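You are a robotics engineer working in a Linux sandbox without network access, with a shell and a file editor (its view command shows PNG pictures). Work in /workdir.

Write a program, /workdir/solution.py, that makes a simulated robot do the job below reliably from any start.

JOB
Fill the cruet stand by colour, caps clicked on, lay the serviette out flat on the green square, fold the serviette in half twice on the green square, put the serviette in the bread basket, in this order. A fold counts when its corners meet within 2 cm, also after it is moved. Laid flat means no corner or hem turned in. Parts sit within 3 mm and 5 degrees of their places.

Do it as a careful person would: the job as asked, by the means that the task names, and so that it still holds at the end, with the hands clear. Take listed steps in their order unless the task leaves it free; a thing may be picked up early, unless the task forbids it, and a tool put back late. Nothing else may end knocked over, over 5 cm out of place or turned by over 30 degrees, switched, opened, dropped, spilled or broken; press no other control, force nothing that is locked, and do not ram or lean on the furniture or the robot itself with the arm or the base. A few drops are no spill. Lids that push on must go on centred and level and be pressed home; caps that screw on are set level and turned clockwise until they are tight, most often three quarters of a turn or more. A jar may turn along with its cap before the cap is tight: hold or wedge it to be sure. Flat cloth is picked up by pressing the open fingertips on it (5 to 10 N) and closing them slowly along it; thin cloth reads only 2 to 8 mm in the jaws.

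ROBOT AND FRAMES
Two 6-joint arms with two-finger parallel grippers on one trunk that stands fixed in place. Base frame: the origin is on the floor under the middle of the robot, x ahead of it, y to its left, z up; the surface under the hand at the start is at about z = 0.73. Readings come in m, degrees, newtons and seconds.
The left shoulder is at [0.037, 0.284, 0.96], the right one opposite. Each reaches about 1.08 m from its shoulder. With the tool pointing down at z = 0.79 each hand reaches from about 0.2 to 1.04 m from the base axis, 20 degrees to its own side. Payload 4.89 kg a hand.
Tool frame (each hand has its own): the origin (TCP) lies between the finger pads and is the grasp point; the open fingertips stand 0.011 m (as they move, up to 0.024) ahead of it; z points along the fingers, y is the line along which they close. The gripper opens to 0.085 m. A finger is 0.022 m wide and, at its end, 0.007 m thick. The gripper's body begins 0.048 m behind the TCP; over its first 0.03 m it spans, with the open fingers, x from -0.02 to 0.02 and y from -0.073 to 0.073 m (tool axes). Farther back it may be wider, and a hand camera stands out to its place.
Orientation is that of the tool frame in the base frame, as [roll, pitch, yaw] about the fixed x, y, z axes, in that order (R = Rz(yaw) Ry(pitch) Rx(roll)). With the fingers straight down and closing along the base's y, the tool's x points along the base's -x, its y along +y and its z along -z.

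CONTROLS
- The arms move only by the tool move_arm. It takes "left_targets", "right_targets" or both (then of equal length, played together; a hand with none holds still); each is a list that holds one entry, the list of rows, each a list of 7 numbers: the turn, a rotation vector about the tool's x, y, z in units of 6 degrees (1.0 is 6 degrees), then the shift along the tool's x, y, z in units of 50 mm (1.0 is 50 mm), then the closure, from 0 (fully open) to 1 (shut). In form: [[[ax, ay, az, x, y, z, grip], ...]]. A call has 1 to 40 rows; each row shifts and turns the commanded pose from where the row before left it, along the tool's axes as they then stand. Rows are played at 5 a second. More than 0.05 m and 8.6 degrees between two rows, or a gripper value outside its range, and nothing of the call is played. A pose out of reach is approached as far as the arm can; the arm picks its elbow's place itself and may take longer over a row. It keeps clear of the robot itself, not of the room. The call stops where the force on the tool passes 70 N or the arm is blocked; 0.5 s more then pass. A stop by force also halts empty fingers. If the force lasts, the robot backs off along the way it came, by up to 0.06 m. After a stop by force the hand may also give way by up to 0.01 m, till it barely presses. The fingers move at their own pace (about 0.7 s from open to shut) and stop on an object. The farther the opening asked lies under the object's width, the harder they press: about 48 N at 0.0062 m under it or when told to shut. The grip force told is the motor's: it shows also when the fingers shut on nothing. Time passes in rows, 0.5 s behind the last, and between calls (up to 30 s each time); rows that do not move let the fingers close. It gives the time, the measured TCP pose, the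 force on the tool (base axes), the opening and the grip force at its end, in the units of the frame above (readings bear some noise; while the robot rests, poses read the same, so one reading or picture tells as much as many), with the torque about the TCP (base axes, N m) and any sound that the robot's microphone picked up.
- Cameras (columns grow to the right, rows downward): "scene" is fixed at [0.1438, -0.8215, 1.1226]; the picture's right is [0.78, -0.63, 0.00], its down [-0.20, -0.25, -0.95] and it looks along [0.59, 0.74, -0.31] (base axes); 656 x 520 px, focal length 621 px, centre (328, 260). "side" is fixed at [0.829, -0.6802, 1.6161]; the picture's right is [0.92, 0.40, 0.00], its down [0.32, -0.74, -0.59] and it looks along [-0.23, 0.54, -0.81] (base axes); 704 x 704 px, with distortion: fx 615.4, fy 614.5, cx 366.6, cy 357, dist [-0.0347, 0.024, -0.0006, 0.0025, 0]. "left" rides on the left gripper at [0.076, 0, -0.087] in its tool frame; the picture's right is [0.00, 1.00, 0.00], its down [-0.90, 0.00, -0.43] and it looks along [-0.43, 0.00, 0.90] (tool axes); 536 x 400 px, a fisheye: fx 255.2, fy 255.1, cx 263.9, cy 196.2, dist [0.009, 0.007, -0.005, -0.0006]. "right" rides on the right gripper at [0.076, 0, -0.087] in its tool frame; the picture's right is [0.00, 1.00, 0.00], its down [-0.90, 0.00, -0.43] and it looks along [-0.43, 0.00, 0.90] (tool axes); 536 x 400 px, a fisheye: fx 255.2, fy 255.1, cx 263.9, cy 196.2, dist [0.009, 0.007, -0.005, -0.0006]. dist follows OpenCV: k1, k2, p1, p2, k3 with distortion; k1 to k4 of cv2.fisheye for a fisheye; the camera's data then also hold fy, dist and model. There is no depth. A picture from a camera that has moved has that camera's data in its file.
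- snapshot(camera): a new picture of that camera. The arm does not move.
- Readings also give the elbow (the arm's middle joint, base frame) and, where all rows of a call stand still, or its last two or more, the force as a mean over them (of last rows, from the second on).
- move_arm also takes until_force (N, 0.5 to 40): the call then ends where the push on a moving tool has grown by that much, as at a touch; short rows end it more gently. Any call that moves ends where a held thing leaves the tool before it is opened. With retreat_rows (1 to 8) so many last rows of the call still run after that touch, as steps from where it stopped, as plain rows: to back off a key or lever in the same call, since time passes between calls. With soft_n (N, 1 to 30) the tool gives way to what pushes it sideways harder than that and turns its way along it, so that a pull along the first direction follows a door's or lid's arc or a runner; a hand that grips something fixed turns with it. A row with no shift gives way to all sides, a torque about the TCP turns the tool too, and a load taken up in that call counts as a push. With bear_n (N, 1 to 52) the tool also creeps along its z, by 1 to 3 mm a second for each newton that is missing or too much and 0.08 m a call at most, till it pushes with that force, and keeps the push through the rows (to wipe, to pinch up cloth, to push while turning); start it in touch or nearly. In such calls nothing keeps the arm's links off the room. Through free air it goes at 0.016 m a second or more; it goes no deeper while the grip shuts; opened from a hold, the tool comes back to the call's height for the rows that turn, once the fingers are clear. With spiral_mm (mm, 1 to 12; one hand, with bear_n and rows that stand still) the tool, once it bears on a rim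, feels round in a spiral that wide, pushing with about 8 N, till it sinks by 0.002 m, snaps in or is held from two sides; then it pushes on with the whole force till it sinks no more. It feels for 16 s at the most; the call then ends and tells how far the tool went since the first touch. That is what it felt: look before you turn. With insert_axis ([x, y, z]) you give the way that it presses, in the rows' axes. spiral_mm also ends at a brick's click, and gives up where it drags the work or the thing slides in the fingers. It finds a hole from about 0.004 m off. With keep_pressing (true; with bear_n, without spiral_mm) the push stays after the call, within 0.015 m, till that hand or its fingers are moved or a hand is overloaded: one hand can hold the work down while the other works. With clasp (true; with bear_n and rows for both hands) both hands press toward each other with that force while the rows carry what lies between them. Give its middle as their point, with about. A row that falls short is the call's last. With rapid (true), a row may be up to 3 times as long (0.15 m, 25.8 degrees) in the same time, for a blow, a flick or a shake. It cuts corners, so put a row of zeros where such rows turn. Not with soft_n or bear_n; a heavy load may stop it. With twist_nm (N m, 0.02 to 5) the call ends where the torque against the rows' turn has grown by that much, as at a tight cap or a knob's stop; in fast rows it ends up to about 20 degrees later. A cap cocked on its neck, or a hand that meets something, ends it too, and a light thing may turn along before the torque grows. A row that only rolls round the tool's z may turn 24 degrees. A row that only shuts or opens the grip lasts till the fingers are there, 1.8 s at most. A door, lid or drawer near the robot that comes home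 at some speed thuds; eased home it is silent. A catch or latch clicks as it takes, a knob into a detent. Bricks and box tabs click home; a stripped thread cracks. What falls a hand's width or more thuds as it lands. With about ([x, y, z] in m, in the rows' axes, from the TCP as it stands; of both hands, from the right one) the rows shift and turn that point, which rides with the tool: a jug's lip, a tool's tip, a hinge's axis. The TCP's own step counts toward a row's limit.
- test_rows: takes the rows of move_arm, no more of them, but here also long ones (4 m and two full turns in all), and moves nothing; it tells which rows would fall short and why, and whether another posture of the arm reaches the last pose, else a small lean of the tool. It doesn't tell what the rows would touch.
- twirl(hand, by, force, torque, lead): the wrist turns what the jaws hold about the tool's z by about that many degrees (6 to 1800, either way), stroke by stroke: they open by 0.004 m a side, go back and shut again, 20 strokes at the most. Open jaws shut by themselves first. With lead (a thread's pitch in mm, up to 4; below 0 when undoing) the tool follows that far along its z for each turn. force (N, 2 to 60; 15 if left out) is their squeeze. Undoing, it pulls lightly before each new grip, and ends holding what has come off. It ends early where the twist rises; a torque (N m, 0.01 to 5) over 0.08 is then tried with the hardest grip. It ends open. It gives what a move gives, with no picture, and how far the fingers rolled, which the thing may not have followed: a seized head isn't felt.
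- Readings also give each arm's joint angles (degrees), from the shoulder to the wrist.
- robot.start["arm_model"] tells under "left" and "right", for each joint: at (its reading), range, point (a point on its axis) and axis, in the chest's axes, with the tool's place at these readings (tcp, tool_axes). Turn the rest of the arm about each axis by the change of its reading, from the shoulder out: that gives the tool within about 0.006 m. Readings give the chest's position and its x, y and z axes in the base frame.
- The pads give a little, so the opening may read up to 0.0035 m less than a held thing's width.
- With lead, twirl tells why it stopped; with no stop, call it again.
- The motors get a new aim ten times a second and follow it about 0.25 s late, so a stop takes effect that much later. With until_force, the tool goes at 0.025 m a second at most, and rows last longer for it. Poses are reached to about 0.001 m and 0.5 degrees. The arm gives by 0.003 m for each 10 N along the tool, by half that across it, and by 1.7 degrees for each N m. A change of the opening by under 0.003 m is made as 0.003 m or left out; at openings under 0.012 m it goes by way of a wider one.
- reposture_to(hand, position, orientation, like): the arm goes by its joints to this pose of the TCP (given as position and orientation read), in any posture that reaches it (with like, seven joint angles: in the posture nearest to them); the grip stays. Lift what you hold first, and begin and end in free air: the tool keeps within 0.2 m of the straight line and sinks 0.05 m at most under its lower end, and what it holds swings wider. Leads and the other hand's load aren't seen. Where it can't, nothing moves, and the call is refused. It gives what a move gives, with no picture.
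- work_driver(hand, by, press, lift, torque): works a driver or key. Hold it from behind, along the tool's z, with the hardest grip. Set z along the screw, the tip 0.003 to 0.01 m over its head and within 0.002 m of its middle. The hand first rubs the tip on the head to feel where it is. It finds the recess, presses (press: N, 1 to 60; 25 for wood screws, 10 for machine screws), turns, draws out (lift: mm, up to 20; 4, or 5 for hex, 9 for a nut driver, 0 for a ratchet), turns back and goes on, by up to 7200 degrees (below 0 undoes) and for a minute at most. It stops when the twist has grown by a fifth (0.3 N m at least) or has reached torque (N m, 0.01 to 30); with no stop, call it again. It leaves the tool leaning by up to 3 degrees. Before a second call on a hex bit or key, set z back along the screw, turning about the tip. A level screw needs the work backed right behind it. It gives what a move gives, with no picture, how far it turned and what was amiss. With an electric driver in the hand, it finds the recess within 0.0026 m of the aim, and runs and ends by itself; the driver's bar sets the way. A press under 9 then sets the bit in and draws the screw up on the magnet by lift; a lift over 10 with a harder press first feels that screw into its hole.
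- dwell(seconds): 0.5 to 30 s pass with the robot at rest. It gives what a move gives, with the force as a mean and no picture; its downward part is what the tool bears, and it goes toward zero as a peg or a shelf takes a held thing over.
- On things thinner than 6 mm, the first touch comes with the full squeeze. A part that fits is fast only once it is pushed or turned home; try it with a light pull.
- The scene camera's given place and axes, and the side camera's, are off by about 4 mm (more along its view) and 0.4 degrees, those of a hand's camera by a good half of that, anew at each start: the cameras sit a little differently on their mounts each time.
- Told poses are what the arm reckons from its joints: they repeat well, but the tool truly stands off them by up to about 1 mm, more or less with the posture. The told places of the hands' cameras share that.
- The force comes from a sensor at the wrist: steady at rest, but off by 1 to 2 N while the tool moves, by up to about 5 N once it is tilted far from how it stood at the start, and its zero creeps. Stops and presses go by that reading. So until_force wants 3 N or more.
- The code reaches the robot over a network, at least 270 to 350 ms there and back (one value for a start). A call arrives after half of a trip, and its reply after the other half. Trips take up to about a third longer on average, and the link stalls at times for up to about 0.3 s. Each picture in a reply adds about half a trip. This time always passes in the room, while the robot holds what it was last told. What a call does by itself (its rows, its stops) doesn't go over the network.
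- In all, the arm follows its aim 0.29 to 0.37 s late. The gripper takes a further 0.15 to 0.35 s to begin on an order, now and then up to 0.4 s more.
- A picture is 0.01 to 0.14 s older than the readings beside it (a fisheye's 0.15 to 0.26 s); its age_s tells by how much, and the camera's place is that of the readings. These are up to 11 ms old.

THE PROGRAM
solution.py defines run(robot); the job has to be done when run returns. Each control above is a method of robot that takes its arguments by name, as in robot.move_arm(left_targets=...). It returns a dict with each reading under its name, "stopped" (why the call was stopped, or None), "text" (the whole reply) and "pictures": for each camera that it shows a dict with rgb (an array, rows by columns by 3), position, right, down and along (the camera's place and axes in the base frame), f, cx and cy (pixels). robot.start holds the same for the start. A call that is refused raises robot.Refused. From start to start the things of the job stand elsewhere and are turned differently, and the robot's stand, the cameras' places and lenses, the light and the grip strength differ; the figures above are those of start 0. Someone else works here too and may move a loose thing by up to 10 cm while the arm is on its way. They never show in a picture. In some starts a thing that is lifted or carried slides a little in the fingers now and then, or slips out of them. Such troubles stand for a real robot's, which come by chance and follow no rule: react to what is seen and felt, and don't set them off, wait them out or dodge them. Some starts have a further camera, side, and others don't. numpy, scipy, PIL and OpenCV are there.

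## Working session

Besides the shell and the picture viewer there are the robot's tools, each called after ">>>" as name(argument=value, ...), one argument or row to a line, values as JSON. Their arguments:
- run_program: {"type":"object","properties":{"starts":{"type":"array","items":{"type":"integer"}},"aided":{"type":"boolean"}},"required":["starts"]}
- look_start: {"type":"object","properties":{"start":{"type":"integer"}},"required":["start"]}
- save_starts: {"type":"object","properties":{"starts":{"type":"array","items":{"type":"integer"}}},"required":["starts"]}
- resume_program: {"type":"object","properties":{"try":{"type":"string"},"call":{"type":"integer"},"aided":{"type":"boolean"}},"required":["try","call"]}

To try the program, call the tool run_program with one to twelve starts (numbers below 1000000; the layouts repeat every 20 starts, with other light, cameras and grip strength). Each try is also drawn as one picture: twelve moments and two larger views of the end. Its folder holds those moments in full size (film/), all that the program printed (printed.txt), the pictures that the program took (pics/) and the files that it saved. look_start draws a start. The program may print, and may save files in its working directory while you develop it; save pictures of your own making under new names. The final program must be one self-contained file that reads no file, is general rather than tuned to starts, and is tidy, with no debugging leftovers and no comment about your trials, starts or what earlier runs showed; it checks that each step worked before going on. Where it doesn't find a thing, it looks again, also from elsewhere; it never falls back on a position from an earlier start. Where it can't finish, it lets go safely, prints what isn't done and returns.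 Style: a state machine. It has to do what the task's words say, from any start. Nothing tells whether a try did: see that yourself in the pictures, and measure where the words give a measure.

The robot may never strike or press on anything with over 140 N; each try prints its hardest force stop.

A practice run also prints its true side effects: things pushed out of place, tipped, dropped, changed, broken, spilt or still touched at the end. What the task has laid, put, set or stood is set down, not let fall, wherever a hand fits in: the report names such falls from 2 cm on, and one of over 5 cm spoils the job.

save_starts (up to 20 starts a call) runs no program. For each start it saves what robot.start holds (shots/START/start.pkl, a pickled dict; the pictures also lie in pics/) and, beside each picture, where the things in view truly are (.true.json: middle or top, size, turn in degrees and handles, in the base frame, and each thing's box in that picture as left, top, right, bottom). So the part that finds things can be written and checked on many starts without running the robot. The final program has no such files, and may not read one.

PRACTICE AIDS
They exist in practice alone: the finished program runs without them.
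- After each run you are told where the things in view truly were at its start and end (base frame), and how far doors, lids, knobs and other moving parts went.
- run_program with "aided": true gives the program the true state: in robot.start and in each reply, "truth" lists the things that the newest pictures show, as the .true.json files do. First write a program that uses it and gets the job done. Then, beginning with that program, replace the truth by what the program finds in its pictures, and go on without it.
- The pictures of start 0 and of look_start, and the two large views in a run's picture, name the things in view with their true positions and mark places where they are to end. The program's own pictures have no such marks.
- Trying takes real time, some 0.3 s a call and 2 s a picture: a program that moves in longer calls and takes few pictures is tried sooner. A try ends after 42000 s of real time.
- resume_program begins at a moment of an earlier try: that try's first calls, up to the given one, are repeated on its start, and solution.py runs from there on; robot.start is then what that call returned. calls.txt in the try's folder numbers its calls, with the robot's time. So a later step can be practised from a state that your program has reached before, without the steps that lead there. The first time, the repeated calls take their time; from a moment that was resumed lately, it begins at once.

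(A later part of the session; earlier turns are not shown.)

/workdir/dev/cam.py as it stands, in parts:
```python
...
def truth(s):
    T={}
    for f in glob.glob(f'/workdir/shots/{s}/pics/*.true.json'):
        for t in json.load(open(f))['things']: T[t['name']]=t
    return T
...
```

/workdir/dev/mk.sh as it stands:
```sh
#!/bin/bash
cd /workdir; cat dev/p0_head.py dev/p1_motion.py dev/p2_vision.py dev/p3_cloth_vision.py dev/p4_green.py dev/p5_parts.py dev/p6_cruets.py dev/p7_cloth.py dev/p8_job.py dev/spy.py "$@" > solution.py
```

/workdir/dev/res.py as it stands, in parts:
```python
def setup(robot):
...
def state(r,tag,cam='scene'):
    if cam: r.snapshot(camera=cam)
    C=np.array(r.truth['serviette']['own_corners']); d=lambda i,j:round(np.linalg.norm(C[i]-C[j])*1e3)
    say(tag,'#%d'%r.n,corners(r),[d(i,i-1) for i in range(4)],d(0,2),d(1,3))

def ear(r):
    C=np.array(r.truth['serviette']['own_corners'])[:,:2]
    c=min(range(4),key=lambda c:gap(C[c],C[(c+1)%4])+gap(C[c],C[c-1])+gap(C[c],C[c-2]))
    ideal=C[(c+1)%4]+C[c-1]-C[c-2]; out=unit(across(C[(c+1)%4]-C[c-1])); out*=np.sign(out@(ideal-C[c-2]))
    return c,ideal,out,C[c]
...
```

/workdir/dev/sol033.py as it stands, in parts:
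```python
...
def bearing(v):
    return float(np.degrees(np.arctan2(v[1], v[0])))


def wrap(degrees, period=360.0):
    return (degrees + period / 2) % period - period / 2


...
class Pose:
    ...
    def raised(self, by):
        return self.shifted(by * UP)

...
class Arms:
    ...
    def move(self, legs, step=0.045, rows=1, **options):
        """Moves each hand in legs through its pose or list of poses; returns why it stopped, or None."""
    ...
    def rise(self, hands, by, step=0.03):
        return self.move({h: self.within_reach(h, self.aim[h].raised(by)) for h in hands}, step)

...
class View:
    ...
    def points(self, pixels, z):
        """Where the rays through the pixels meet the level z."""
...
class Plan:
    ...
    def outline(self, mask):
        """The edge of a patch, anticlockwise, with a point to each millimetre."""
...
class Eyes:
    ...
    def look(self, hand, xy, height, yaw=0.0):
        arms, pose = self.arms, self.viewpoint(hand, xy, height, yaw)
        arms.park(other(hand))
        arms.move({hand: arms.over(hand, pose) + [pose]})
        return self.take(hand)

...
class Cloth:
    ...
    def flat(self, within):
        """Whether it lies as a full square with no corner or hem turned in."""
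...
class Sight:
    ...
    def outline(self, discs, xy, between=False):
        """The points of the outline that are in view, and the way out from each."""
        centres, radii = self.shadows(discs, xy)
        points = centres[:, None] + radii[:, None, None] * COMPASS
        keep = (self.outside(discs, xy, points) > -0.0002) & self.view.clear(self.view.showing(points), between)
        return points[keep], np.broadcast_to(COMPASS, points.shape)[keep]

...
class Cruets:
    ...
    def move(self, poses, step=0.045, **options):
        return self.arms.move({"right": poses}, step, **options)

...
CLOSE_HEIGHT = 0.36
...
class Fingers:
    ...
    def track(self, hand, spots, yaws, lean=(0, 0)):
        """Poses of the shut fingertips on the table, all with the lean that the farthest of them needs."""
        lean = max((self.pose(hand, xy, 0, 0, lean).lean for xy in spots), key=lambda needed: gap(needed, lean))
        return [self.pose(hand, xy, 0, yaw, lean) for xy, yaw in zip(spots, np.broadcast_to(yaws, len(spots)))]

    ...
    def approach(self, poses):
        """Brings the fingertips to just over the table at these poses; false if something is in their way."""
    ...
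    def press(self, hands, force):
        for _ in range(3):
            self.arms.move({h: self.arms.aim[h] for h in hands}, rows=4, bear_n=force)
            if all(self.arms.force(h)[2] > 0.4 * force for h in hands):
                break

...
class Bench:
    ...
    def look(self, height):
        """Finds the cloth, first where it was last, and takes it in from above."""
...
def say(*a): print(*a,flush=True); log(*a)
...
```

```bash
cd /workdir; sed -n 300,432p dev/p7_cloth.py; cat dev/p3_cloth_vision.py
```

```text
        if min(self.streak("lift"), self.stale) < 2:
            if cloth.corners and not cloth.open:
                cloth = bench.look_again(cloth)
            plan = self.plan_lift(cloth.hems())
            if not plan and self.stale:
                plan = self.plan_lift(cloth.part_hems(0.19 if self.stale < 3 else 0.14))
            if plan:
                return self.lift_and_lay(*plan)
        return self.tease(cloth)

    def square_up(self, cloth):
        """Slides two corners of an open cloth to their places, so that the rest is drawn flat behind them."""
        arms, green, options = self.arms, self.bench.green, []
        tips, ideal = cloth.squared()
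        shift = green.centre - tips.mean(0)
        slack = np.array([(tip - place) @ c.inward for tip, place, c in zip(tips, ideal, cloth.corners)]).clip(0)
        for i in range(4):
            pair = [i, (i + 1) % 4]
            out = heading(green.facing(bearing(tips[pair].mean(0) - tips.mean(0))).turn)
            need, sideways = shift @ out, shift @ across(out)
            most = max(need, 0.025)
            middle = green.centre + out * np.clip(0.025 - need, 0, 0.028) - across(out) * (sideways - np.clip(sideways, -most, most))
            starts = [tips[k] + CORNER_PRESS * cloth.corners[k].inward for k in pair]
            ends = [middle + (SIDE / 2 + 0.002 - CORNER_PRESS / np.sqrt(2)) * (out + side * across(out)) for side in (-1, 1)]
            options.append((need + 2 * slack[pair].sum(), middle, starts, ends))
        for _, middle, starts, ends in sorted(options, key=lambda option: -option[0])[:2]:
            order = np.argsort([-(start @ [0.5, 1]) for start in starts])
            tracks = {h: self.fingers.track(h, [starts[k], ends[k]], bearing(starts[k] - arms.base[h][:2]))
                      for h, k in zip(HANDS, order)}
            if self.bench.on_table(np.array(starts), 0.02).all() and self.fingers.can_follow(tracks):
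                self.steps.append("square up")
                self.fingers.slide(tracks)
                self.bench.where = middle
                return True
        return False

    def tease(self, cloth):
        """Drags the cloth by a free corner, else by its rim, so that what lies tucked under it trails out."""
        self.steps.append("tease")
        bench, green, count, options = self.bench, self.bench.green, self.streak("tease"), []
        by_rim = count % 3 == 1 and cloth.area < 0.7 * SIDE ** 2
        core = cloth.core(0.014)
        nearest = cloth.outline[np.argmin(cloth.outline @ green.axes[0])]
        room = Square(green.point(0.02, -0.08), green.turn, (0.32, 0.48))
        for way in map(heading, range(0, 360, 15)):
            grips = [(c.tip + CORNER_PRESS * c.inward, -(c.ahead, c.behind)[k] @ way + 0.3 * ((count + k) % 2))
                     for c in cloth.corners if -c.inward @ way > 0.2 for k in (0, 1)]
            if not grips or by_rim:
                grips = [(core[np.argmax(core @ way)], -2.0 if cloth.corners and not by_rim else 0.0)]
            for start, merit in grips:
                runs = [run for run in np.arange(0.04, 0.25, 0.01) if room.outside(start + run * way) < 0
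                        and (way @ green.axes[0] >= 0 or bench.on_table(nearest + run * way, 0.04))]
                if runs and bench.on_table(start, 0.015):
                    end = start + max(runs) * way
                    options.append((merit + 5 * max(runs) - gap(end, room.centre) + 0.2 * self.chance.random(), start, end))
        if not options:
            raise Stuck("the serviette lies where it can't be dragged")
        _, start, end = max(options, key=lambda option: option[0])
        self.fingers.slide({"left": self.fingers.track("left", [start, end], wrap(bearing(end - start) + 90, 180))}, 0.02)
        bench.where = bench.where + 0.8 * (end - start)

    def peel(self, spot, out):
        """Draws a corner that is folded under out over the table's edge and back, which strips it open."""
        self.steps.append("peel")
        green = self.bench.green
        turn = wrap(green.turn + 180 - bearing(out))
        shares = np.linspace(0, 1, 2 + int(abs(turn) / 25))
        pivot, radius = green.point(0.01, 0), 0.19
        arc = [pivot + radius * heading(bearing(out) + share * turn) for share in shares[1:]]
        first, last = yaws_for(turn)
        spots = [spot] + arc + [green.point(self.bench.edge + run, 0) for run in (0.01, 0.022, 0.034, 0.046, 0.062)]
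        self.fingers.slide({"left": self.fingers.track("left", spots, list(first + shares * turn) + 5 * [last])}, 0.02)
        self.bench.where = green.centre

    def shake_out(self, cloth):
        """Lifts the cloth by one spot of its rim, so that its folds fall open."""
        self.steps.append("shake out")
        self.start_afresh()
        bench, box, core = self.bench, cloth.box(), cloth.core(0.02)
        hand, out = bench.hand_for(bench.where), box.axes[np.argmin(box.size)]
        out = out * np.sign(out.sum())
        spot, floor = box.centre + out * box.size.min() / 2 + across(out) * self.chance.uniform(-0.04, 0.04), 0.0
        if bench.basket is not None and bench.basket.outside(core).min() < -0.04:
            spot, floor = bench.basket.centre, 0.006
        spot = core[np.argmin(np.linalg.norm(core - spot, axis=1))]
        first, last = yaws_for(wrap(90 - bearing(out)))
        grip = self.fingers.pose(hand, spot, floor, first, opening=PINCH, level=True)
        if self.fingers.approach({hand: grip}):
            self.fingers.pinch(hand, grip)
            self.sweep(hand, last)

    def sweep(self, hand, yaw):
        """Lays what hangs from one hand out along the table."""
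        arms, fingers, green = self.arms, self.fingers, self.bench.green
        end, aim, aside = green.point(0.02, 0.1 if hand == "left" else -0.05), arms.aim[hand], green.axes[1]
        up = arms.within_reach(hand, aim.raised(max(TABLE + 0.34 - aim.tip[2], 0)))
        fingers.carry({hand: [up] + [fingers.pose(hand, xy, height, yaw) for xy, height in lay_path(end, -aside, 0.33)]}, 0.035)
        fingers.unpinch({hand: (0, 0)})
        self.bench.where = end - 0.17 * aside

    def plan_lift(self, hems):
        """The best way for both hands to take the ends of a hem and lay the cloth down again, or None."""
        arms, bench, plans = self.arms, self.bench, []
        inset = CORNER_GRIP + 0.006 * (self.steps.count("slip") % 3)
        for a, b in hems:
            for corners, beyond in (({"left": a, "right": b}, 1), ({"left": b, "right": a}, -1)):
                turn = wrap(bearing(corners["left"].tip - corners["right"].tip) - 90)
                if -105 < turn < 75 and all(bench.on_table(c.tip + inset * c.inward, 0.03) for c in (a, b)):
                    merit = min(a.match, b.match) + 0.15 * beyond - abs(turn) / 500 - 20 * max(a.height, b.height)
                    plans.append((merit + 0.15 * self.stale * self.chance.random(), corners, beyond, turn))
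        for _, corners, beyond, turn in sorted(plans, key=lambda plan: -plan[0]):
            crowd = np.clip((0.26 - gap(corners["left"].tip, corners["right"].tip)) * 170, 0, 24)
            grips, drifts, yaws = {}, {}, {}
            for hand, corner in corners.items():
                spot, yaw = corner.tip + inset * corner.inward, -SIGN[hand] * (90 - 45 * beyond)
                start = yaw + turn + wrap(bearing(corner.inward) - yaw - turn)
                azimuth = bearing(spot - arms.base[hand][:2])
                flip = 0 if abs(start - azimuth) < 145 else -180 * np.sign(start - azimuth)
                grips[hand] = self.fingers.pose(hand, spot, 0, start + flip, crowd * corner.inward, PINCH, True)
                drifts[hand] = -SIGN[hand] * beyond * across(corner.inward) * PINCH / 2
                yaws[hand] = yaw + flip
            for aside in (0, -0.07, -0.14, -0.21):
                lay = Lay(self.fingers, bench.green, bench.green.point(0.02 * beyond, aside), beyond, yaws)
                lift, down = lay.lift(grips), lay.down(SIDE - 0.04)
                legs = {h: arms.over(h, grips[h])[1:] + lift[h] + down[h] for h in HANDS}
                if all(arms.reaches(h, pose) for h in HANDS for pose in legs[h]) and arms.can_go(legs):
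                    return grips, drifts, lay
        return None

    def lift_and_lay(self, grips, drifts, lay):
        """Lifts the cloth by two corners, draws their hem taut and lays it down with the rest trailing out behind."""
        self.steps.append("lift")
        arms, fingers = self.arms, self.fingers
# ---------------------------------------------------------------- finding the serviette

SIDE = 0.294                # the serviette's side
CHECK = 0.039               # the pitch of its white lines
MARGINS = (0.023, 0.033)    # from a hem to the first white line, on opposite sides


@dataclass
class Corner:
    """A corner of the cloth's outline; ahead and behind lead along its hems, anticlockwise and clockwise."""
    tip: np.ndarray
    ahead: np.ndarray
    behind: np.ndarray
    blunt: float
    margins: tuple = (0.0, 0.0)
    match: float = 0.0
    height: float = 0.0

    @property
    def inward(self):
        return unit(self.ahead + self.behind)


class Cloth:
    """The serviette as seen from above: its patch, its outline and those of its own corners that lie free."""

    def __init__(self, plan, table, second=None):
        self.plan, self.table = plan, table
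        yellow = (plan.blue < -0.3) & (plan.green > 0) & (plan.green < 0.27)
        like = (plan.green - 0.2 * plan.blue > 0.085) & (plan.green < 0.34) & ((plan.blue < -0.12) | (plan.light > 0.05))
        self.mask = plan.best_patch(plan.tidy(like & table, 0.005, 0.005), yellow)
        self.area = self.mask.sum() * plan.cell ** 2
        self.found = (self.mask & yellow).sum() * plan.cell ** 2 > 0.002
        self.corners = []
        if not self.found:
            return
        self.points = plan.xy[self.mask]
        self.centre = self.points.mean(0)
        self.whole = plan.seen[ndimage.binary_dilation(self.mask, iterations=3)].all()
        self.outline = plan.outline(self.mask)
        self.wedges = list(self.find_wedges())
        for corner in self.wedges:
            self.read_pattern(corner)
            if second is not None:
                corner.height = self.height_at(corner, second)
        self.corners = [c for c in self.wedges if c.match > 0.7 and c.height < 0.008 and c.blunt < 0.0105]

    def find_wedges(self):
        """Places where two straight stretches of the outline meet at about a right angle."""
        edge, span = self.outline, np.arange(8, 41)
        index = np.arange(len(edge))[:, None]
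        sides = []
        for sign in (1, -1):
            stretch = edge[(index + sign * span) % len(edge)]
            middle = stretch.mean(1)
            way = np.einsum("k,ikj->ij", span - span.mean(), stretch)
            way /= np.linalg.norm(way, axis=1, keepdims=True)
            normal = np.stack([-way[:, 1], way[:, 0]], -1)
            sides.append((middle, way, np.einsum("ikj,ij->ik", stretch - middle[:, None], normal).std(1)))
        (a, ahead, rough_a), (b, behind, rough_b) = sides
        sine = ahead[:, 0] * behind[:, 1] - ahead[:, 1] * behind[:, 0]
        along = ((b - a)[:, 0] * behind[:, 1] - (b - a)[:, 1] * behind[:, 0]) / np.maximum(sine, 0.1)
        tips = a + along[:, None] * ahead
        blunt = np.linalg.norm(tips - edge, axis=1)
        cost = np.where(sine > 0.88, blunt + 3 * (rough_a + rough_b), 1.0)
        for i in np.flatnonzero((cost == ndimage.minimum_filter1d(cost, 41, mode="wrap")) & (cost < 0.016)):
            yield Corner(tips[i], ahead[i], behind[i], blunt[i])

    def read_pattern(self, corner):
        """Compares the corner's print with that of the cloth's own corners."""
        steps = np.arange(0.005, 0.048, 0.0015)
        from_ahead, from_behind = np.meshgrid(steps, steps, indexing="ij")
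        grid = corner.tip + from_behind[..., None] * corner.ahead + from_ahead[..., None] * corner.behind
        white = self.plan.sample(self.plan.blue, grid)
        white = unit((white - white.mean()).ravel())
        tried = [m + d for m in MARGINS for d in (-0.003, -0.0015, 0, 0.0015, 0.003)]
        for one, two in itertools.product(tried, tried):
            lines = np.exp(-((from_ahead - one) / 0.005) ** 2) + np.exp(-((from_behind - two) / 0.005) ** 2)
            match = white @ unit((lines - lines.mean()).ravel())
            if match > corner.match:
                corner.match, corner.margins = match, (one, two)

    def height_at(self, corner, second):
        """The corner's height over the table, from its shift between two views."""
        steps = np.arange(-0.004, 0.04, 0.0015)
        grid = corner.tip + steps[:, None, None] * corner.ahead + steps[None, :, None] * corner.behind
        eye = self.plan.view.eye
        if second.sample(second.seen, grid).min() < 0.5:
            return 0.0
        look = lambda plan, where: np.stack([plan.sample(t, where) for t in (plan.green, plan.blue)])
        here, heights = look(self.plan, grid), np.arange(-0.004, 0.035, 0.001)
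        unlike = [(look(second, grid + (eye - second.view.eye)[:2] * h / (eye[2] - TABLE - h)) - here).std((1, 2)).sum()
                  for h in heights]
        return float(heights[np.argmin(unlike)])

    @property
    def open(self):
        """Whether all four corners lie free and nearly as far apart as on the flat cloth."""
        tips = np.array([c.tip for c in self.corners]).reshape(-1, 2)
        sides = np.linalg.norm(tips - np.roll(tips, 1, 0), axis=1)
        return len(tips) == 4 and sides.min() > 0.88 * SIDE and self.area > 0.9 * SIDE ** 2

    def flat(self, within):
        """Whether it lies as a full square with no corner or hem turned in."""
        if not self.open:
            return False
        tips, ideal = self.squared()
        square = Square(ideal.mean(0), bearing(ideal[1] - ideal[0]), (SIDE, SIDE))
        return (self.area > 0.98 * SIDE ** 2 and np.linalg.norm(tips - ideal, axis=1).max() < within
                and square.outside(self.outline).min() > -within)

    def dog_ear(self):
        """On a cloth that is all but flat: a spot just behind a corner that is folded away, and the way out from it."""
        box = Square.around(self.outline)
        if self.area > 0.96 * SIDE ** 2 and np.abs(box.size - SIDE).max() < 0.025:
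            for out in (heading(box.turn + 45 + 90 * quarter) for quarter in range(4)):
                stump = self.outline[np.argmax(self.outline @ out)]
                if all(gap(corner.tip, stump) > 0.03 for corner in self.corners):
                    return self.points[(stump - self.points) @ out < 0.03].mean(0) - 0.02 * out, out
        return None

    def squared(self):
        """The four corners, and those of the true square that lies closest to them."""
        tips = np.array([c.tip for c in self.corners])
        middle = tips.mean(0)
        turn = bearing(sum(heading(bearing(tip - middle) - 90 * k) for k, tip in enumerate(tips)))
        return tips, np.array([middle + SIDE / np.sqrt(2) * heading(turn + 90 * k) for k in range(4)])

    def box(self):
        """The rectangle whose sides run along the outline."""
        shape = lambda x: Square(x[:2], np.degrees(x[2]), x[3:])
        around = Square.around(self.outline)
        guess = [*around.centre, np.radians(around.turn), *(around.size - 0.004)]
        return shape(least_squares(lambda x: shape(x).outside(self.outline), guess, loss="soft_l1", f_scale=0.002).x)

    def core(self, depth):
        """The places on the cloth that lie at least so far inside its outline."""
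        inside = ndimage.distance_transform_edt(self.mask) * self.plan.cell
        return self.plan.xy[inside >= min(depth, inside.max())]

    def ends(self, forward):
        """The corners of a rectangular outline as seen along a bearing: the near pair and the far pair, by hand."""
        box = self.box().facing(forward)
        local, pairs = box.local(self.outline), ({}, {})
        for (pair, end), hand in itertools.product(zip(pairs, (-1, 1)), HANDS):
            signs = np.array([end, SIGN[hand]])
            beside = np.abs(box.size / 2 - local * signs - 0.025) < 0.015
            extents = [(local * signs)[beside[:, 1 - k] & (local[:, k] * signs[k] > 0), k] for k in (0, 1)]
            pair[hand] = box.point(*signs * [np.median(e) if len(e) else box.size[k] / 2 for k, e in enumerate(extents)])
        return pairs

    def roughness(self):
        """How far the outline strays from its rectangle."""
        return np.abs(self.box().outside(self.outline)).max()

    def folded(self, layers):
        """Whether the outline is the clean rectangle of two or four layers whose edges meet."""
        box = self.box()
        off = box.outside(self.outline)
        narrow, long = sorted(box.size)
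        if layers == 2:
            return 0.138 < narrow < 0.155 and 0.285 < long < 0.308 and -0.009 < off.min() and off.max() < 0.007
        return 0.136 < narrow and long < 0.16 and -0.013 < off.min() and off.max() < 0.009

    def hems(self):
        """Pairs of free corners that belong to the same hem, in anticlockwise order."""
        for a, b in itertools.permutations(self.corners, 2):
            way = unit(b.tip - a.tip)
            aligned = min(a.ahead @ way, -b.behind @ way) > 0.78
            same_print = abs(a.margins[0] - b.margins[1]) < 0.0065
            if aligned and same_print and 0.10 < gap(a.tip, b.tip) < SIDE + 0.015:
                yield a, b

    def part_hems(self, shortest):
        """The same for a free corner and the place where one of its hems stops running straight."""
        for corner, sign in itertools.product(self.corners, (1, -1)):
            first = np.argmin(np.linalg.norm(self.outline - corner.tip, axis=1))
            run = self.outline[(first + sign * np.arange(10, 290)) % len(self.outline)] - corner.tip
            chords = [chord for k, chord in enumerate(run) if np.abs(run[:k + 1] @ across(unit(chord))).max() < 0.012
                      and unit(chord) @ (corner.ahead if sign > 0 else corner.behind) > 0.85]
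            if chords and np.linalg.norm(chords[-1]) > shortest:
                way = unit(chords[-1])
                hems = (sign * across(way), -way)[::sign]
                end = Corner(corner.tip + chords[-1], *hems, 0.0, match=np.linalg.norm(chords[-1]) / SIDE)
                if self.plan.sample(self.mask, end.tip + np.outer((0.025, 0.055), end.inward)).min() > 0.5:
                    yield (corner, end)[::sign]
```

```bash
cd /workdir; cat dev/p0_head.py dev/p1_motion.py; cat dev/spy.py dev/res.py dev/e22.py; head -c 600 dev/mounts.py
```

```text
import itertools
from dataclasses import dataclass, replace
from functools import cached_property

import cv2
import numpy as np
from scipy import ndimage
from scipy.optimize import least_squares
from scipy.spatial.transform import Rotation

TABLE = 0.73
HANDS = ("left", "right")
SIGN = {"left": 1, "right": -1}
UP = np.array([0.0, 0.0, 1.0])


class Stuck(Exception):
    """A step that can't be finished."""


class Slipped(Exception):
    """A thing isn't in the fingers as it should be."""


def unit(v):
    v = np.asarray(v, float)
    return v / max(np.linalg.norm(v), 1e-9)


def heading(degrees):
    return np.array([np.cos(np.radians(degrees)), np.sin(np.radians(degrees))])


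def bearing(v):
    return float(np.degrees(np.arctan2(v[1], v[0])))


def wrap(degrees, period=360.0):
    return (degrees + period / 2) % period - period / 2


def across(v):
    """The vector turned a quarter turn anticlockwise."""
    return np.array([-v[1], v[0]])


def at(xy, z):
    return np.array([xy[0], xy[1], z], float)


def ramp(values, low, high):
    return np.clip((values - low) / (high - low), 0, 1)


def other(hand):
    return "right" if hand == "left" else "left"


def gap(a, b):
    return float(np.linalg.norm(np.asarray(a)[:2] - np.asarray(b)[:2]))


# ---------------------------------------------------------------- arms

FULL_OPEN = 0.085
SHUT_TIP = 0.024            # the shut fingertips stand this far ahead of the TCP
LINK = 0.057                # the fingers swing on links this long
ARM_REACH = 0.805           # shoulder to first wrist joint, elbow a little bent
TRAVEL = TABLE + 0.15       # fingertips at this height pass over everything on the table
OUT_OF_REACH = "out of reach"
GIVE = 0.00045              # m that the aim lies beyond the tool for each N of push


@dataclass(frozen=True)
class Pose:
    """A hand's pose: fingers down, turned by yaw, then pointing lean degrees towards x and y."""
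    p: np.ndarray
    yaw: float = 0.0
    lean: tuple = (0.0, 0.0)
    opening: float = FULL_OPEN

    @property
    def axes(self):
        tilt = Rotation.from_rotvec([self.lean[1], -self.lean[0], 0], degrees=True)
        return (tilt * Rotation.from_euler("yz", [180, self.yaw], degrees=True)).as_matrix()

    @property
    def ahead(self):
        """How far the fingertips stand ahead of the TCP."""
        return SHUT_TIP - LINK + np.sqrt(LINK ** 2 - max(self.opening / 2 - 0.005, 0) ** 2)

    @property
    def tip(self):
        """The point midway between the fingertips, at the height of their lowest edge."""
        axes = self.axes
        return self.p + self.ahead * axes[:, 2] - (0.011 * abs(axes[2, 0]) + (self.opening / 2 + 0.007) * abs(axes[2, 1])) * UP

    def tip_at(self, point):
        return replace(self, p=self.p + point - self.tip)

    def shifted(self, by):
        return replace(self, p=self.p + by)

    def raised(self, by):
        return self.shifted(by * UP)

    def to(self, xy, z):
        return replace(self, p=at(xy, z))

    def opened(self, opening):
        return replace(self, opening=opening)

    def spread(self, opening):
        """Another opening, with the fingertips kept at their height."""
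        return self.opened(opening).tip_at(self.tip)

    def blend(self, other, s):
        mix = lambda a, b: np.asarray(a) * (1 - s) + np.asarray(b) * s
        return Pose(mix(self.p, other.p), float(mix(self.yaw, other.yaw)),
                    tuple(mix(self.lean, other.lean)), float(mix(self.opening, other.opening)))


class Arms:
    """Keeps the commanded poses and turns waypoints into rows."""

    def __init__(self, robot):
        self.robot = robot
        self.reply = robot.start
        chest = np.array(robot.start["chest position"])
        self.base = {h: chest + robot.start["arm_model"][h]["point"][0] for h in HANDS}
        self.aim = {}
        for h in HANDS:
            holding = robot.start[h + "_grip_force"] > 5
            self.aim[h] = Pose(np.zeros(3), opening=0.0 if holding else min(self.width(h), FULL_OPEN))
            self.aim[h] = self.measured(h)

    def width(self, hand):
        return self.reply[hand + "_grip_width"]

    def force(self, hand):
        return np.array(self.reply[hand + "_ft_force"])

    def measured(self, hand):
        axes = Rotation.from_euler("xyz", self.reply[hand + "_orientation"], degrees=True).as_matrix()
        lean = unit(axes[:2, 2]) * np.degrees(np.arccos(np.clip(-axes[2, 2], -1, 1)))
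        upright = Rotation.from_rotvec([-lean[1], lean[0], 0], degrees=True).as_matrix() @ axes
        aim = self.aim[hand]
        yaw = aim.yaw + wrap(bearing(-upright[:2, 0]) - aim.yaw)
        return Pose(np.array(self.reply[hand + "_position"]), yaw, tuple(lean), aim.opening)

    def wrist(self, hand, pose):
        """The arm's bearing, its first wrist joint and that joint's distance from the shoulder."""
        z = pose.axes[:, 2]
        centre = pose.p - 0.242 * z - self.base[hand]
        side = 1 if hand == "left" else -1
        turn = bearing(centre) + side * np.degrees(np.arcsin(min(0.134 / np.hypot(*centre[:2]), 1)))
        out = at(heading(turn), 0)
        radial = out @ centre * out + centre[2] * UP - 0.1 * unit(-z[2] * out + z @ out * UP)
        return turn, self.base[hand] + radial, float(np.linalg.norm(radial))

    def reaches(self, hand, pose):
        turn, _, stretch = self.wrist(hand, pose)
        return 0.2 < stretch < ARM_REACH and abs(pose.yaw - turn) < 160

    def within_reach(self, hand, pose, way=None):
        """The pose with the least added lean (along way, else away from the base) that the arm reaches."""
        way = unit((pose.p - self.base[hand])[:2] if way is None else way)
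        for extra in range(0, 46, 2):
            leaning = replace(pose, lean=tuple(np.array(pose.lean) + extra * way)).tip_at(pose.tip)
            if self.wrist(hand, leaning)[2] < ARM_REACH:
                break
        return leaning

    def paths(self, legs, step, turn, rows=1):
        """For each hand the poses, row by row, that lead through its waypoints in step with the other's."""
        legs = {h: list(v) if isinstance(v, (list, tuple)) else [v] for h, v in legs.items()}
        paths = {h: [self.aim[h]] for h in legs}
        for i in range(max(map(len, legs.values()))):
            ends = {h: (paths[h][-1], v[min(i, len(v) - 1)]) for h, v in legs.items()}
            count = max(max(rows, np.linalg.norm(b.p - a.p) / step, np.hypot(b.yaw - a.yaw, gap(b.lean, a.lean)) / turn)
                        for a, b in ends.values())
            count = int(np.ceil(count - 1e-6))
            for h, (a, b) in ends.items():
                paths[h] += [a.blend(b, (k + 1) / count) for k in range(count)]
        return paths

    def targets(self, paths):
        return {h + "_targets": [[self.row(a, b) for a, b in zip(path, path[1:])]] for h, path in paths.items()}

    def can_go(self, legs):
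        """Whether the arms get through these waypoints without meeting their limits or the robot."""
        for step in np.arange(0.04, 0.5, 0.02):
            paths = self.paths(legs, step, 300 * step)
            if all(len(path) <= 41 for path in paths.values()):
                break
        return "fall short" not in self.robot.test_rows(**self.targets(paths))["text"]

    def move(self, legs, step=0.045, rows=1, **options):
        """Moves each hand in legs through its pose or list of poses; returns why it stopped, or None."""
        paths = self.paths(legs, step, 8.0, rows)
        while True:
            pieces = {h: path[:41] for h, path in paths.items()}
            self.reply = self.robot.move_arm(**self.targets(pieces), **options)
            for h, path in pieces.items():
                self.settle(h, path, options)
            rest = {h: path[41:] for h, path in paths.items()}
            if self.reply["stopped"] or not any(rest.values()):
                return self.reply["stopped"] or (OUT_OF_REACH if OUT_OF_REACH in self.reply["text"] else None)
            paths = self.paths(rest, 0.049, 8.5)

    @staticmethod
    def row(a, b):
        turn = Rotation.from_matrix(a.axes.T @ b.axes).as_rotvec(degrees=True) / 6
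        shift = a.axes.T @ (b.p - a.p) / 0.05
        return [*map(float, turn), *map(float, shift), float(np.clip(1 - b.opening / FULL_OPEN, 0, 1))]

    def settle(self, hand, path, options):
        """Works out where the commanded pose lies after a call."""
        aim = self.aim[hand] = path[-1]
        now = self.measured(hand)
        if self.reply["stopped"]:
            nearest = min(reversed(path), key=lambda pose: np.linalg.norm(pose.p - now.p))
            self.aim[hand] = now.opened(nearest.opening)
        elif f"{hand} hand {OUT_OF_REACH}" in self.reply["text"]:
            self.aim[hand] = now
        elif "bear_n" in options:
            z = aim.axes[:, 2]
            self.aim[hand] = aim.shifted(((now.p - aim.p) @ z - GIVE * (self.force(hand) @ z)) * z)
        elif np.linalg.norm(self.force(hand)) < 3:
            askew = np.hypot(now.yaw - aim.yaw, gap(now.lean, aim.lean)) > 0.5
            self.aim[hand] = now if askew else replace(aim, p=now.p)

    def heard(self):
        return str(self.reply.get("heard") or "")

    def rise(self, hands, by, step=0.03):
        return self.move({h: self.within_reach(h, self.aim[h].raised(by)) for h in hands}, step)

    def over(self, hand, pose):
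        """The waypoints that lead up, across above everything on the table, and down to the pose."""
        return [self.within_reach(hand, end.raised(max(TRAVEL - end.tip[2], 0))) for end in (self.aim[hand], pose)] + [pose]

    def parked(self, hand):
        side = 1 if hand == "left" else -1
        return Pose(at(self.base[hand][:2] + [0.42, 0.12 + 0.08 * side], TABLE + 0.33), -45.0 * side, opening=0.04)

    def park(self, hand):
        if np.linalg.norm(self.aim[hand].p - self.parked(hand).p) > 0.02:
            self.move({hand: self.over(hand, self.parked(hand))})



import time
LOG=open('log.txt','w')
def log(*a): print(*a,file=LOG,flush=True)
def say(*a): print(*a,flush=True); log(*a)
class Spy:
    """Development wrapper: logs every call and keeps the newest truth."""
    def __init__(s,robot):
        s.r=robot; s.start=robot.start; s.Refused=robot.Refused; s.n=0; s.truth={}; s.note(robot.start); s.t0=time.time(); s.clock=robot.start['clock']
    def note(s,rep):
        for t in rep.get('truth') or []: s.truth[t['name']]=t
    def __getattr__(s,name):
        def f(**k):
            rep=getattr(s.r,name)(**k); s.last=rep; s.n+=1; s.note(rep); c=rep.get('clock',s.clock)
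            opts={a:b for a,b in k.items() if not a.endswith('_targets')}
            st=(rep.get('stopped') or '').replace('the force on the tool changed by as much as was asked; the commanded pose now lies on the row\'s line, as far along as the tool got','touch')
            log(f"#{s.n} t{time.time()-s.t0:.0f} c{c:.1f} {name if name!='move_arm' else 'mv'} {opts or ''} {st}",
              *[f"{h[0].upper()}{rep[h+'_position']} F{rep[h+'_ft_force']} w{rep[h+'_grip_width']}" for h in('left','right') if h+'_targets' in k and h+'_position' in rep],
              *[l for l in rep['text'].split('\n') if not l.startswith(('clock','left_','right_','left joints','right joints','chest','stopped','taken'))])
            s.clock=c
            return rep
        return f
def setup(robot):
    r=Spy(robot); job=Job(r); b=job.bench
    rep=r.snapshot(camera='scene')
    m=next((v for k,v in MOUNTS.items() if gap(k,r.truth['cruet stand']['centre'])<0.002),None)
    if m: job.eyes.mount={h:np.array(m[h]) for h in HANDS}
    else: say('no mount')
    b.green=Square(r.truth['green square']['top'][:2],0,(0.38,0.38)); b.edge=-0.23
    if 'basket' in r.truth: b.basket=Square(r.truth['basket']['top'][:2],0,(0.2,0.2))
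    b.where=np.array(r.truth['serviette']['centre'][:2]); job.cruets.home={p:None for p in PARTS}
    return r,job
def state(r,tag,cam='scene'):
    if cam: r.snapshot(camera=cam)
    C=np.array(r.truth['serviette']['own_corners']); d=lambda i,j:round(np.linalg.norm(C[i]-C[j])*1e3)
    say(tag,'#%d'%r.n,corners(r),[d(i,i-1) for i in range(4)],d(0,2),d(1,3))

def ear(r):
    C=np.array(r.truth['serviette']['own_corners'])[:,:2]
    c=min(range(4),key=lambda c:gap(C[c],C[(c+1)%4])+gap(C[c],C[c-1])+gap(C[c],C[c-2]))
    ideal=C[(c+1)%4]+C[c-1]-C[c-2]; out=unit(across(C[(c+1)%4]-C[c-1])); out*=np.sign(out@(ideal-C[c-2]))
    return c,ideal,out,C[c]
def two(job,spots,hold,force,step=0.006,yaw=None):
    F,arms=job.bench.fingers,job.arms; w='left' if (spots[0]-hold)@[0.3,1]>0 else 'right'
    yaw=wrap(bearing(spots[-1]-spots[0])-90,180) if yaw is None else yaw
    tracks={w:F.track(w,spots,yaw),other(w):F.track(other(w),[hold]*len(spots),0)}
    if F.approach({h:t[0] for h,t in tracks.items()}):
        F.press(tracks,force)
        arms.move({h:[p.raised(arms.aim[h].p[2]-t[0].p[2]) for p in t[1:]] for h,t in tracks.items()},step,bear_n=force)
        arms.rise(tracks,0.04,0.02)
def flip(job,cl,inset=None):
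    S,arms,F=job.spreader,job.arms,job.bench.fingers
    grips,drifts,lay=S.plan_lift(cl.hems()); F.approach(grips)
    for h in HANDS: F.pinch(h,grips[h],drift=drifts[h])
    b=-round(lay.trail[0]); lay=Lay(F,lay.green,lay.green.point(0.02*b,lay.centre[1]-lay.green.centre[1]),b,lay.yaws)
    F.carry(lay.lift({h: arms.aim[h] for h in HANDS}), 0.035)
    arms.move(lay.top(SIDE - 0.02), 0.005, until_force=3)
    F.carry(lay.down(gap(arms.measured("left").tip, arms.measured("right").tip) - 0.005), 0.03)
    return lay
def run(robot):
    r,job=setup(robot); b,S,arms,F=job.bench,job.spreader,job.arms,job.bench.fingers
    state(r,'start',None); c,ideal,out,tip=ear(r); say(c,ideal,out)
    two(job,[ideal-0.085*out,ideal+0.01*out],ideal-0.29*out,6); state(r,'wipe under')
    cl=b.look(LOOK_HEIGHT)
    lay=flip(job,cl); state(r,'laid')
    arms.move({h:arms.aim[h].spread(0.03) for h in HANDS},rows=3); arms.rise(HANDS,0.05); b.where=lay.centre
    cl=b.look(CLOSE_HEIGHT); state(r,'flipped',None)
    for force in (3,8):
        c,ideal,out,tip=ear(r); say(c,ideal,out)
        two(job,[tip-0.035*out,tip+0.07*out],tip-0.24*out,force); state(r,'wipe top %d'%force)
        cl=b.look(CLOSE_HEIGHT)
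MOUNTS={(0.597, -0.335): {'left': [-0.00637, -0.00128, -0.00022, 0.00191, 0.00144, -0.00295], 'right': [-1e-05, 0.01056, 0.00193, 0.0003, -0.00098, 0.00124]}, (0.642, -0.484): {'left': [-0.00233, -0.00114, 0.00034, 0.00055, -0.00012, 0.00256], 'right': [-0.00073, 0.00492, -0.0037, 0.00204, -0.00138, -0.00255]}, (0.703, -0.416): {'left': [0.00052, 0.0008, -9e-05, 0.00189, -0.00025, -0.00264], 'right': [0.00087, 0.00137, 0.00018, 0.00058, 0.00263, -0.00172]}, (0.644, -0.407): {'left': [-0.00189, 0.00374, 0.00113, 0.00152, 0.00042, 0.00131], 'right': [-0.00052, 0.00025, -0.0006, -3e-05, 0.00085, 
```

```bash
cd /workdir; cat > dev/e23.py <<'E'
def one(job,spots,force,yaw,step=0.004):
    F,arms=job.bench.fingers,job.arms; w='left'
    tracks={w:F.track(w,spots,yaw)}
    if F.approach({h:t[0] for h,t in tracks.items()}):
        F.press(tracks,force)
        arms.move({h:[p.raised(arms.aim[h].p[2]-t[0].p[2]) for p in t[1:]] for h,t in tracks.items()},step,bear_n=force)
        arms.rise(tracks,0.04,0.02)
def run(robot):
    r,job=setup(robot); b,S,arms,F=job.bench,job.spreader,job.arms,job.bench.fingers
    state(r,'start',None); c,ideal,out,tip=ear(r); say(c,ideal,out)
    for k in range(3):
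        cl=b.look(CLOSE_HEIGHT); state(r,'look',None)
        C=np.array(r.truth['serviette']['own_corners'])[:,:2]
        near=cl.outline[np.linalg.norm(cl.outline-C[c],axis=1)<0.08]; stump=near[np.argmax(near@out)]
        stump=cl.points[((stump-cl.points)@out<0.008)].mean(0); say('stump',stump,'tip depth',(stump-C[c])@out,'flat',cl.flat(0.012),len(cl.corners))
        if len(cl.corners)==4: break
        one(job,[stump-0.002*out,stump-0.037*out],8,wrap(bearing(out)+90,180))
    cl=b.look(CLOSE_HEIGHT); state(r,'end',None)
E
dev/mk.sh dev/lab7.py dev/mounts.py dev/res.py dev/e23.py; ls runs/037_start178 runs/037_start178/pics | head -40
```

```text
runs/037_start178:
calls.txt
film
film.png
log.txt
look_01.png
look_02.png
look_03.png
look_04.png
pics
printed.txt
shown.json
solution.py

runs/037_start178/pics:
249_left.json
249_left.png
250_scene.json
250_scene.png
258_scene.json
258_scene.png
261_left.json
261_left.png
273_scene.json
273_scene.png
278_left.json
278_left.png
286_scene.json
286_scene.png
289_left.json
289_left.png
291_left.json
291_left.png
297_scene.json
297_scene.png
300_left.json
300_left.png
```

>>> resume_program(
  try="033_start178",
  call=207,
  aided=true,
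)

```text
start 178: the program ran to its end; ended at 520 s after 28 calls; force stops 0; side effects: none; picture: runs/038_start178/film.png
truly, at the start (base frame, m): cruet stand middle [0.586, -0.313, 0.742], turned -97.0 degrees; oil cruet middle [0.47, -0.45, 0.78], turned -58.0 degrees; vinegar cruet middle [0.419, -0.154, 0.78], turned 76.0 degrees; salt cruet middle [0.481, -0.242, 0.757], turned -83.0 degrees; pepper cruet middle [0.481, -0.309, 0.757], turned -92.0 degrees; oil cap middle [0.411, -0.315, 0.739], turned -37.0 degrees; vinegar cap middle [0.493, -0.359, 0.739], turned 61.0 degrees; salt cap middle [0.392, -0.414, 0.739], turned 79.0 degrees; pepper cap middle [0.415, -0.244, 0.739], turned 114.0 degrees; serviette middle [0.571, -0.003, 0.746], its own corners [[0.594, 0.06, 0.731], [0.504, 0.034, 0.733], [0.533, -0.123, 0.731], [0.647, 0.004, 0.731]], 31% lying open; green square top [0.6, 0.35, 0.73], turned -90.0 degrees; basket top [0.753, -0.32, 0.734], turned -90.0 degrees; bread basket middle [0.753, -0.32, 0.75], turned -90.0 degrees
truly, at the end (base frame, m): cruet stand middle [0.587, -0.313, 0.742], turned -97.0 degrees; oil cruet middle [0.599, -0.221, 0.788], turned -55.0 degrees; vinegar cruet middle [0.591, -0.286, 0.788], turned 79.0 degrees; salt cruet middle [0.583, -0.349, 0.765], turned -81.0 degrees; pepper cruet middle [0.576, -0.409, 0.765], turned -89.0 degrees; oil cap middle [0.599, -0.221, 0.838], turned -94.0 degrees; vinegar cap middle [0.591, -0.286, 0.838], turned 65.0 degrees; salt cap middle [0.583, -0.349, 0.793], turned 43.0 degrees; pepper cap middle [0.576, -0.409, 0.793], turned -23.0 degrees; serviette middle [0.596, 0.273, 0.732], its own corners [[0.738, 0.426, 0.737], [0.513, 0.355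, 0.731], [0.445, 0.127, 0.731], [0.737, 0.133, 0.731]], 92% lying open; green square top [0.6, 0.35, 0.73], turned -90.0 degrees; basket top [0.753, -0.32, 0.734], turned -90.0 degrees; bread basket middle [0.753, -0.32, 0.75], turned -90.0 degrees
start #1 [[738,426,737],[479,390,731],[445,127,731],[737,133,731]] [293, 262, 265, 292] 419 364
1 [0.446 0.42 ] [-0.71423672  0.69990421]
look #3 [[738,426,737],[479,390,731],[445,127,731],[737,133,731]] [293, 262, 265, 292] 419 364
stump [0.46617405 0.40368354] tip depth 0.018737934316466327 flat False 3
look #12 [[738,426,737],[486,383,731],[445,127,731],[737,133,731]] [293, 256, 259, 292] 419 354
stump [0.47009286 0.39261667] tip depth 0.018092211065155756 flat False 3
look #21 [[738,426,737],[497,373,731],[445,127,731],[737,133,731]] [293, 247, 251, 292] 419 339
stump [0.48441684 0.38397548] tip depth 0.016669136336802944 flat False 3
end #28 [[738,426,737],[513,355,731],[445,127,731],[737,133,731]] [293, 236, 238, 292] 419 315
```

```bash
cd /workdir; python3 - <<'E'
import cv2,glob,numpy as np
ims=[cv2.imread(f) for f in sorted(glob.glob('runs/038_start178/look_*.png'))]
ims=[cv2.resize(i[0:220,220:440],None,fx=2,fy=2,interpolation=cv2.INTER_CUBIC) for i in ims]
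cv2.imwrite('/tmp/a.png',np.hstack(ims))
E
ls runs/038_start178/pics runs/038_start178/film; cat runs/038_start178/log.txt | cut -c1-220 | head -30
```

```text
runs/038_start178/film:
00_463s.png
01_463s.png
02_465s.png
03_465s.png
04_465s.png
05_489s.png
06_489s.png
07_516s.png
08_516s.png
09_516s.png
10_520s.png
11_520s.png

runs/038_start178/pics:
249_left.json
249_left.png
250_scene.json
250_scene.png
252_left.json
252_left.png
261_left.json
261_left.png
271_left.json
271_left.png
279_left.json
279_left.png
#1 t4 c463.9 snapshot {'camera': 'scene'} 
start #1 [[738,426,737],[479,390,731],[445,127,731],[737,133,731]] [293, 262, 265, 292] 419 364
1 [0.446 0.42 ] [-0.71423672  0.69990421]
#2 t14 c466.8 mv   L[0.6575, 0.276, 0.9946] F[0.1, 0.5, 1.1] w0.0837
#3 t17 c466.8 snapshot {'camera': 'left'} 
LOOK 1 heap A0.0866 3 2 open False flat False f2 False f4 False box [0.295 0.294] 0 -0.019 0.004 pic 3
TRUE 0.98 0.739 [[738,426,737],[479,390,731],[445,127,731],[737,133,731]] sides [293, 262, 265, 292] diags 419 364
look #3 [[738,426,737],[479,390,731],[445,127,731],[737,133,731]] [293, 262, 265, 292] 419 364
stump [0.46617405 0.40368354] tip depth 0.018737934316466327 flat False 3
#4 t33 c470.7 mv   L[0.468, 0.403, 0.7841] F[0.7, -0.1, 0.7] w0.0
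#5 t45 c472.2 mv   L[0.4685, 0.4028, 0.7582] F[0.6, 0.1, 0.8] w0.0
#6 t71 c474.1 mv {'bear_n': 8}  L[0.468, 0.4024, 0.7561] F[0.2, 0.6, 1.6] w0.0
#7 t102 c476.0 mv {'bear_n': 8}  L[0.4679, 0.4023, 0.7561] F[0.9, 0.3, 1.9] w0.0
#8 t132 c477.9 mv {'bear_n': 8}  L[0.468, 0.4022, 0.756] F[0.8, 0.2, 1.8] w0.0
#9 t179 c480.8 mv {'bear_n': 8}  L[0.4923, 0.377, 0.7557] F[-2.5, 2.2, 10.6] w0.0
#10 t200 c482.2 mv   L[0.4924, 0.3768, 0.7944] F[0.1, 0.3, -0.2] w0.0
#11 t216 c485.5 mv   L[0.6566, 0.2761, 0.9944] F[-0.3, 0.3, 0.3] w0.0849
#12 t220 c485.5 snapshot {'camera': 'left'} 
LOOK 2 heap A0.0855 3 2 open False flat False f2 False f4 False box [0.294 0.293] 0 -0.026 0.005 pic 12
TRUE 0.97 0.741 [[738,426,737],[486,383,731],[445,127,731],[737,133,731]] sides [293, 256, 259, 292] diags 419 354
look #12 [[738,426,737],[486,383,731],[445,127,731],[737,133,731]] [293, 256, 259, 292] 419 354
stump [0.47009286 0.39261667] tip depth 0.018092211065155756 flat False 3
#13 t236 c489.4 mv   L[0.4714, 0.3921, 0.7841] F[1.1, 0.6, 0.4] w0.0
#14 t248 c490.9 mv   L[0.4717, 0.3918, 0.7583] F[0.3, -0.3, 0.7] w0.0
#15 t270 c492.7 mv {'bear_n': 8}  L[0.4719, 0.3916, 0.7564] F[1.8, 0.1, 3.2] w0.0
#16 t295 c494.6 mv {'bear_n': 8}  L[0.4715, 0.3915, 0.7563] F[1.5, 0.5, 2.3] w0.0
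#17 t320 c496.4 mv {'bear_n': 8}  L[0.4717, 0.3912, 0.7559] F[0.4, 0.9, 3.1] w0.0
#18 t365 c499.4 mv {'bear_n': 8}  L[0.4954, 0.3662, 0.7561] F[0.7, -0.2, 2.0] w0.0
#19 t381 c500.8 mv   L[0.4956, 0.3662, 0.7936] F[1.0, -0.1, 0.1] w0.0
#20 t390 c504.1 mv   L[0.6561, 0.2765, 0.9945] F[0.3, 0.3, 1.0] w0.0849
```

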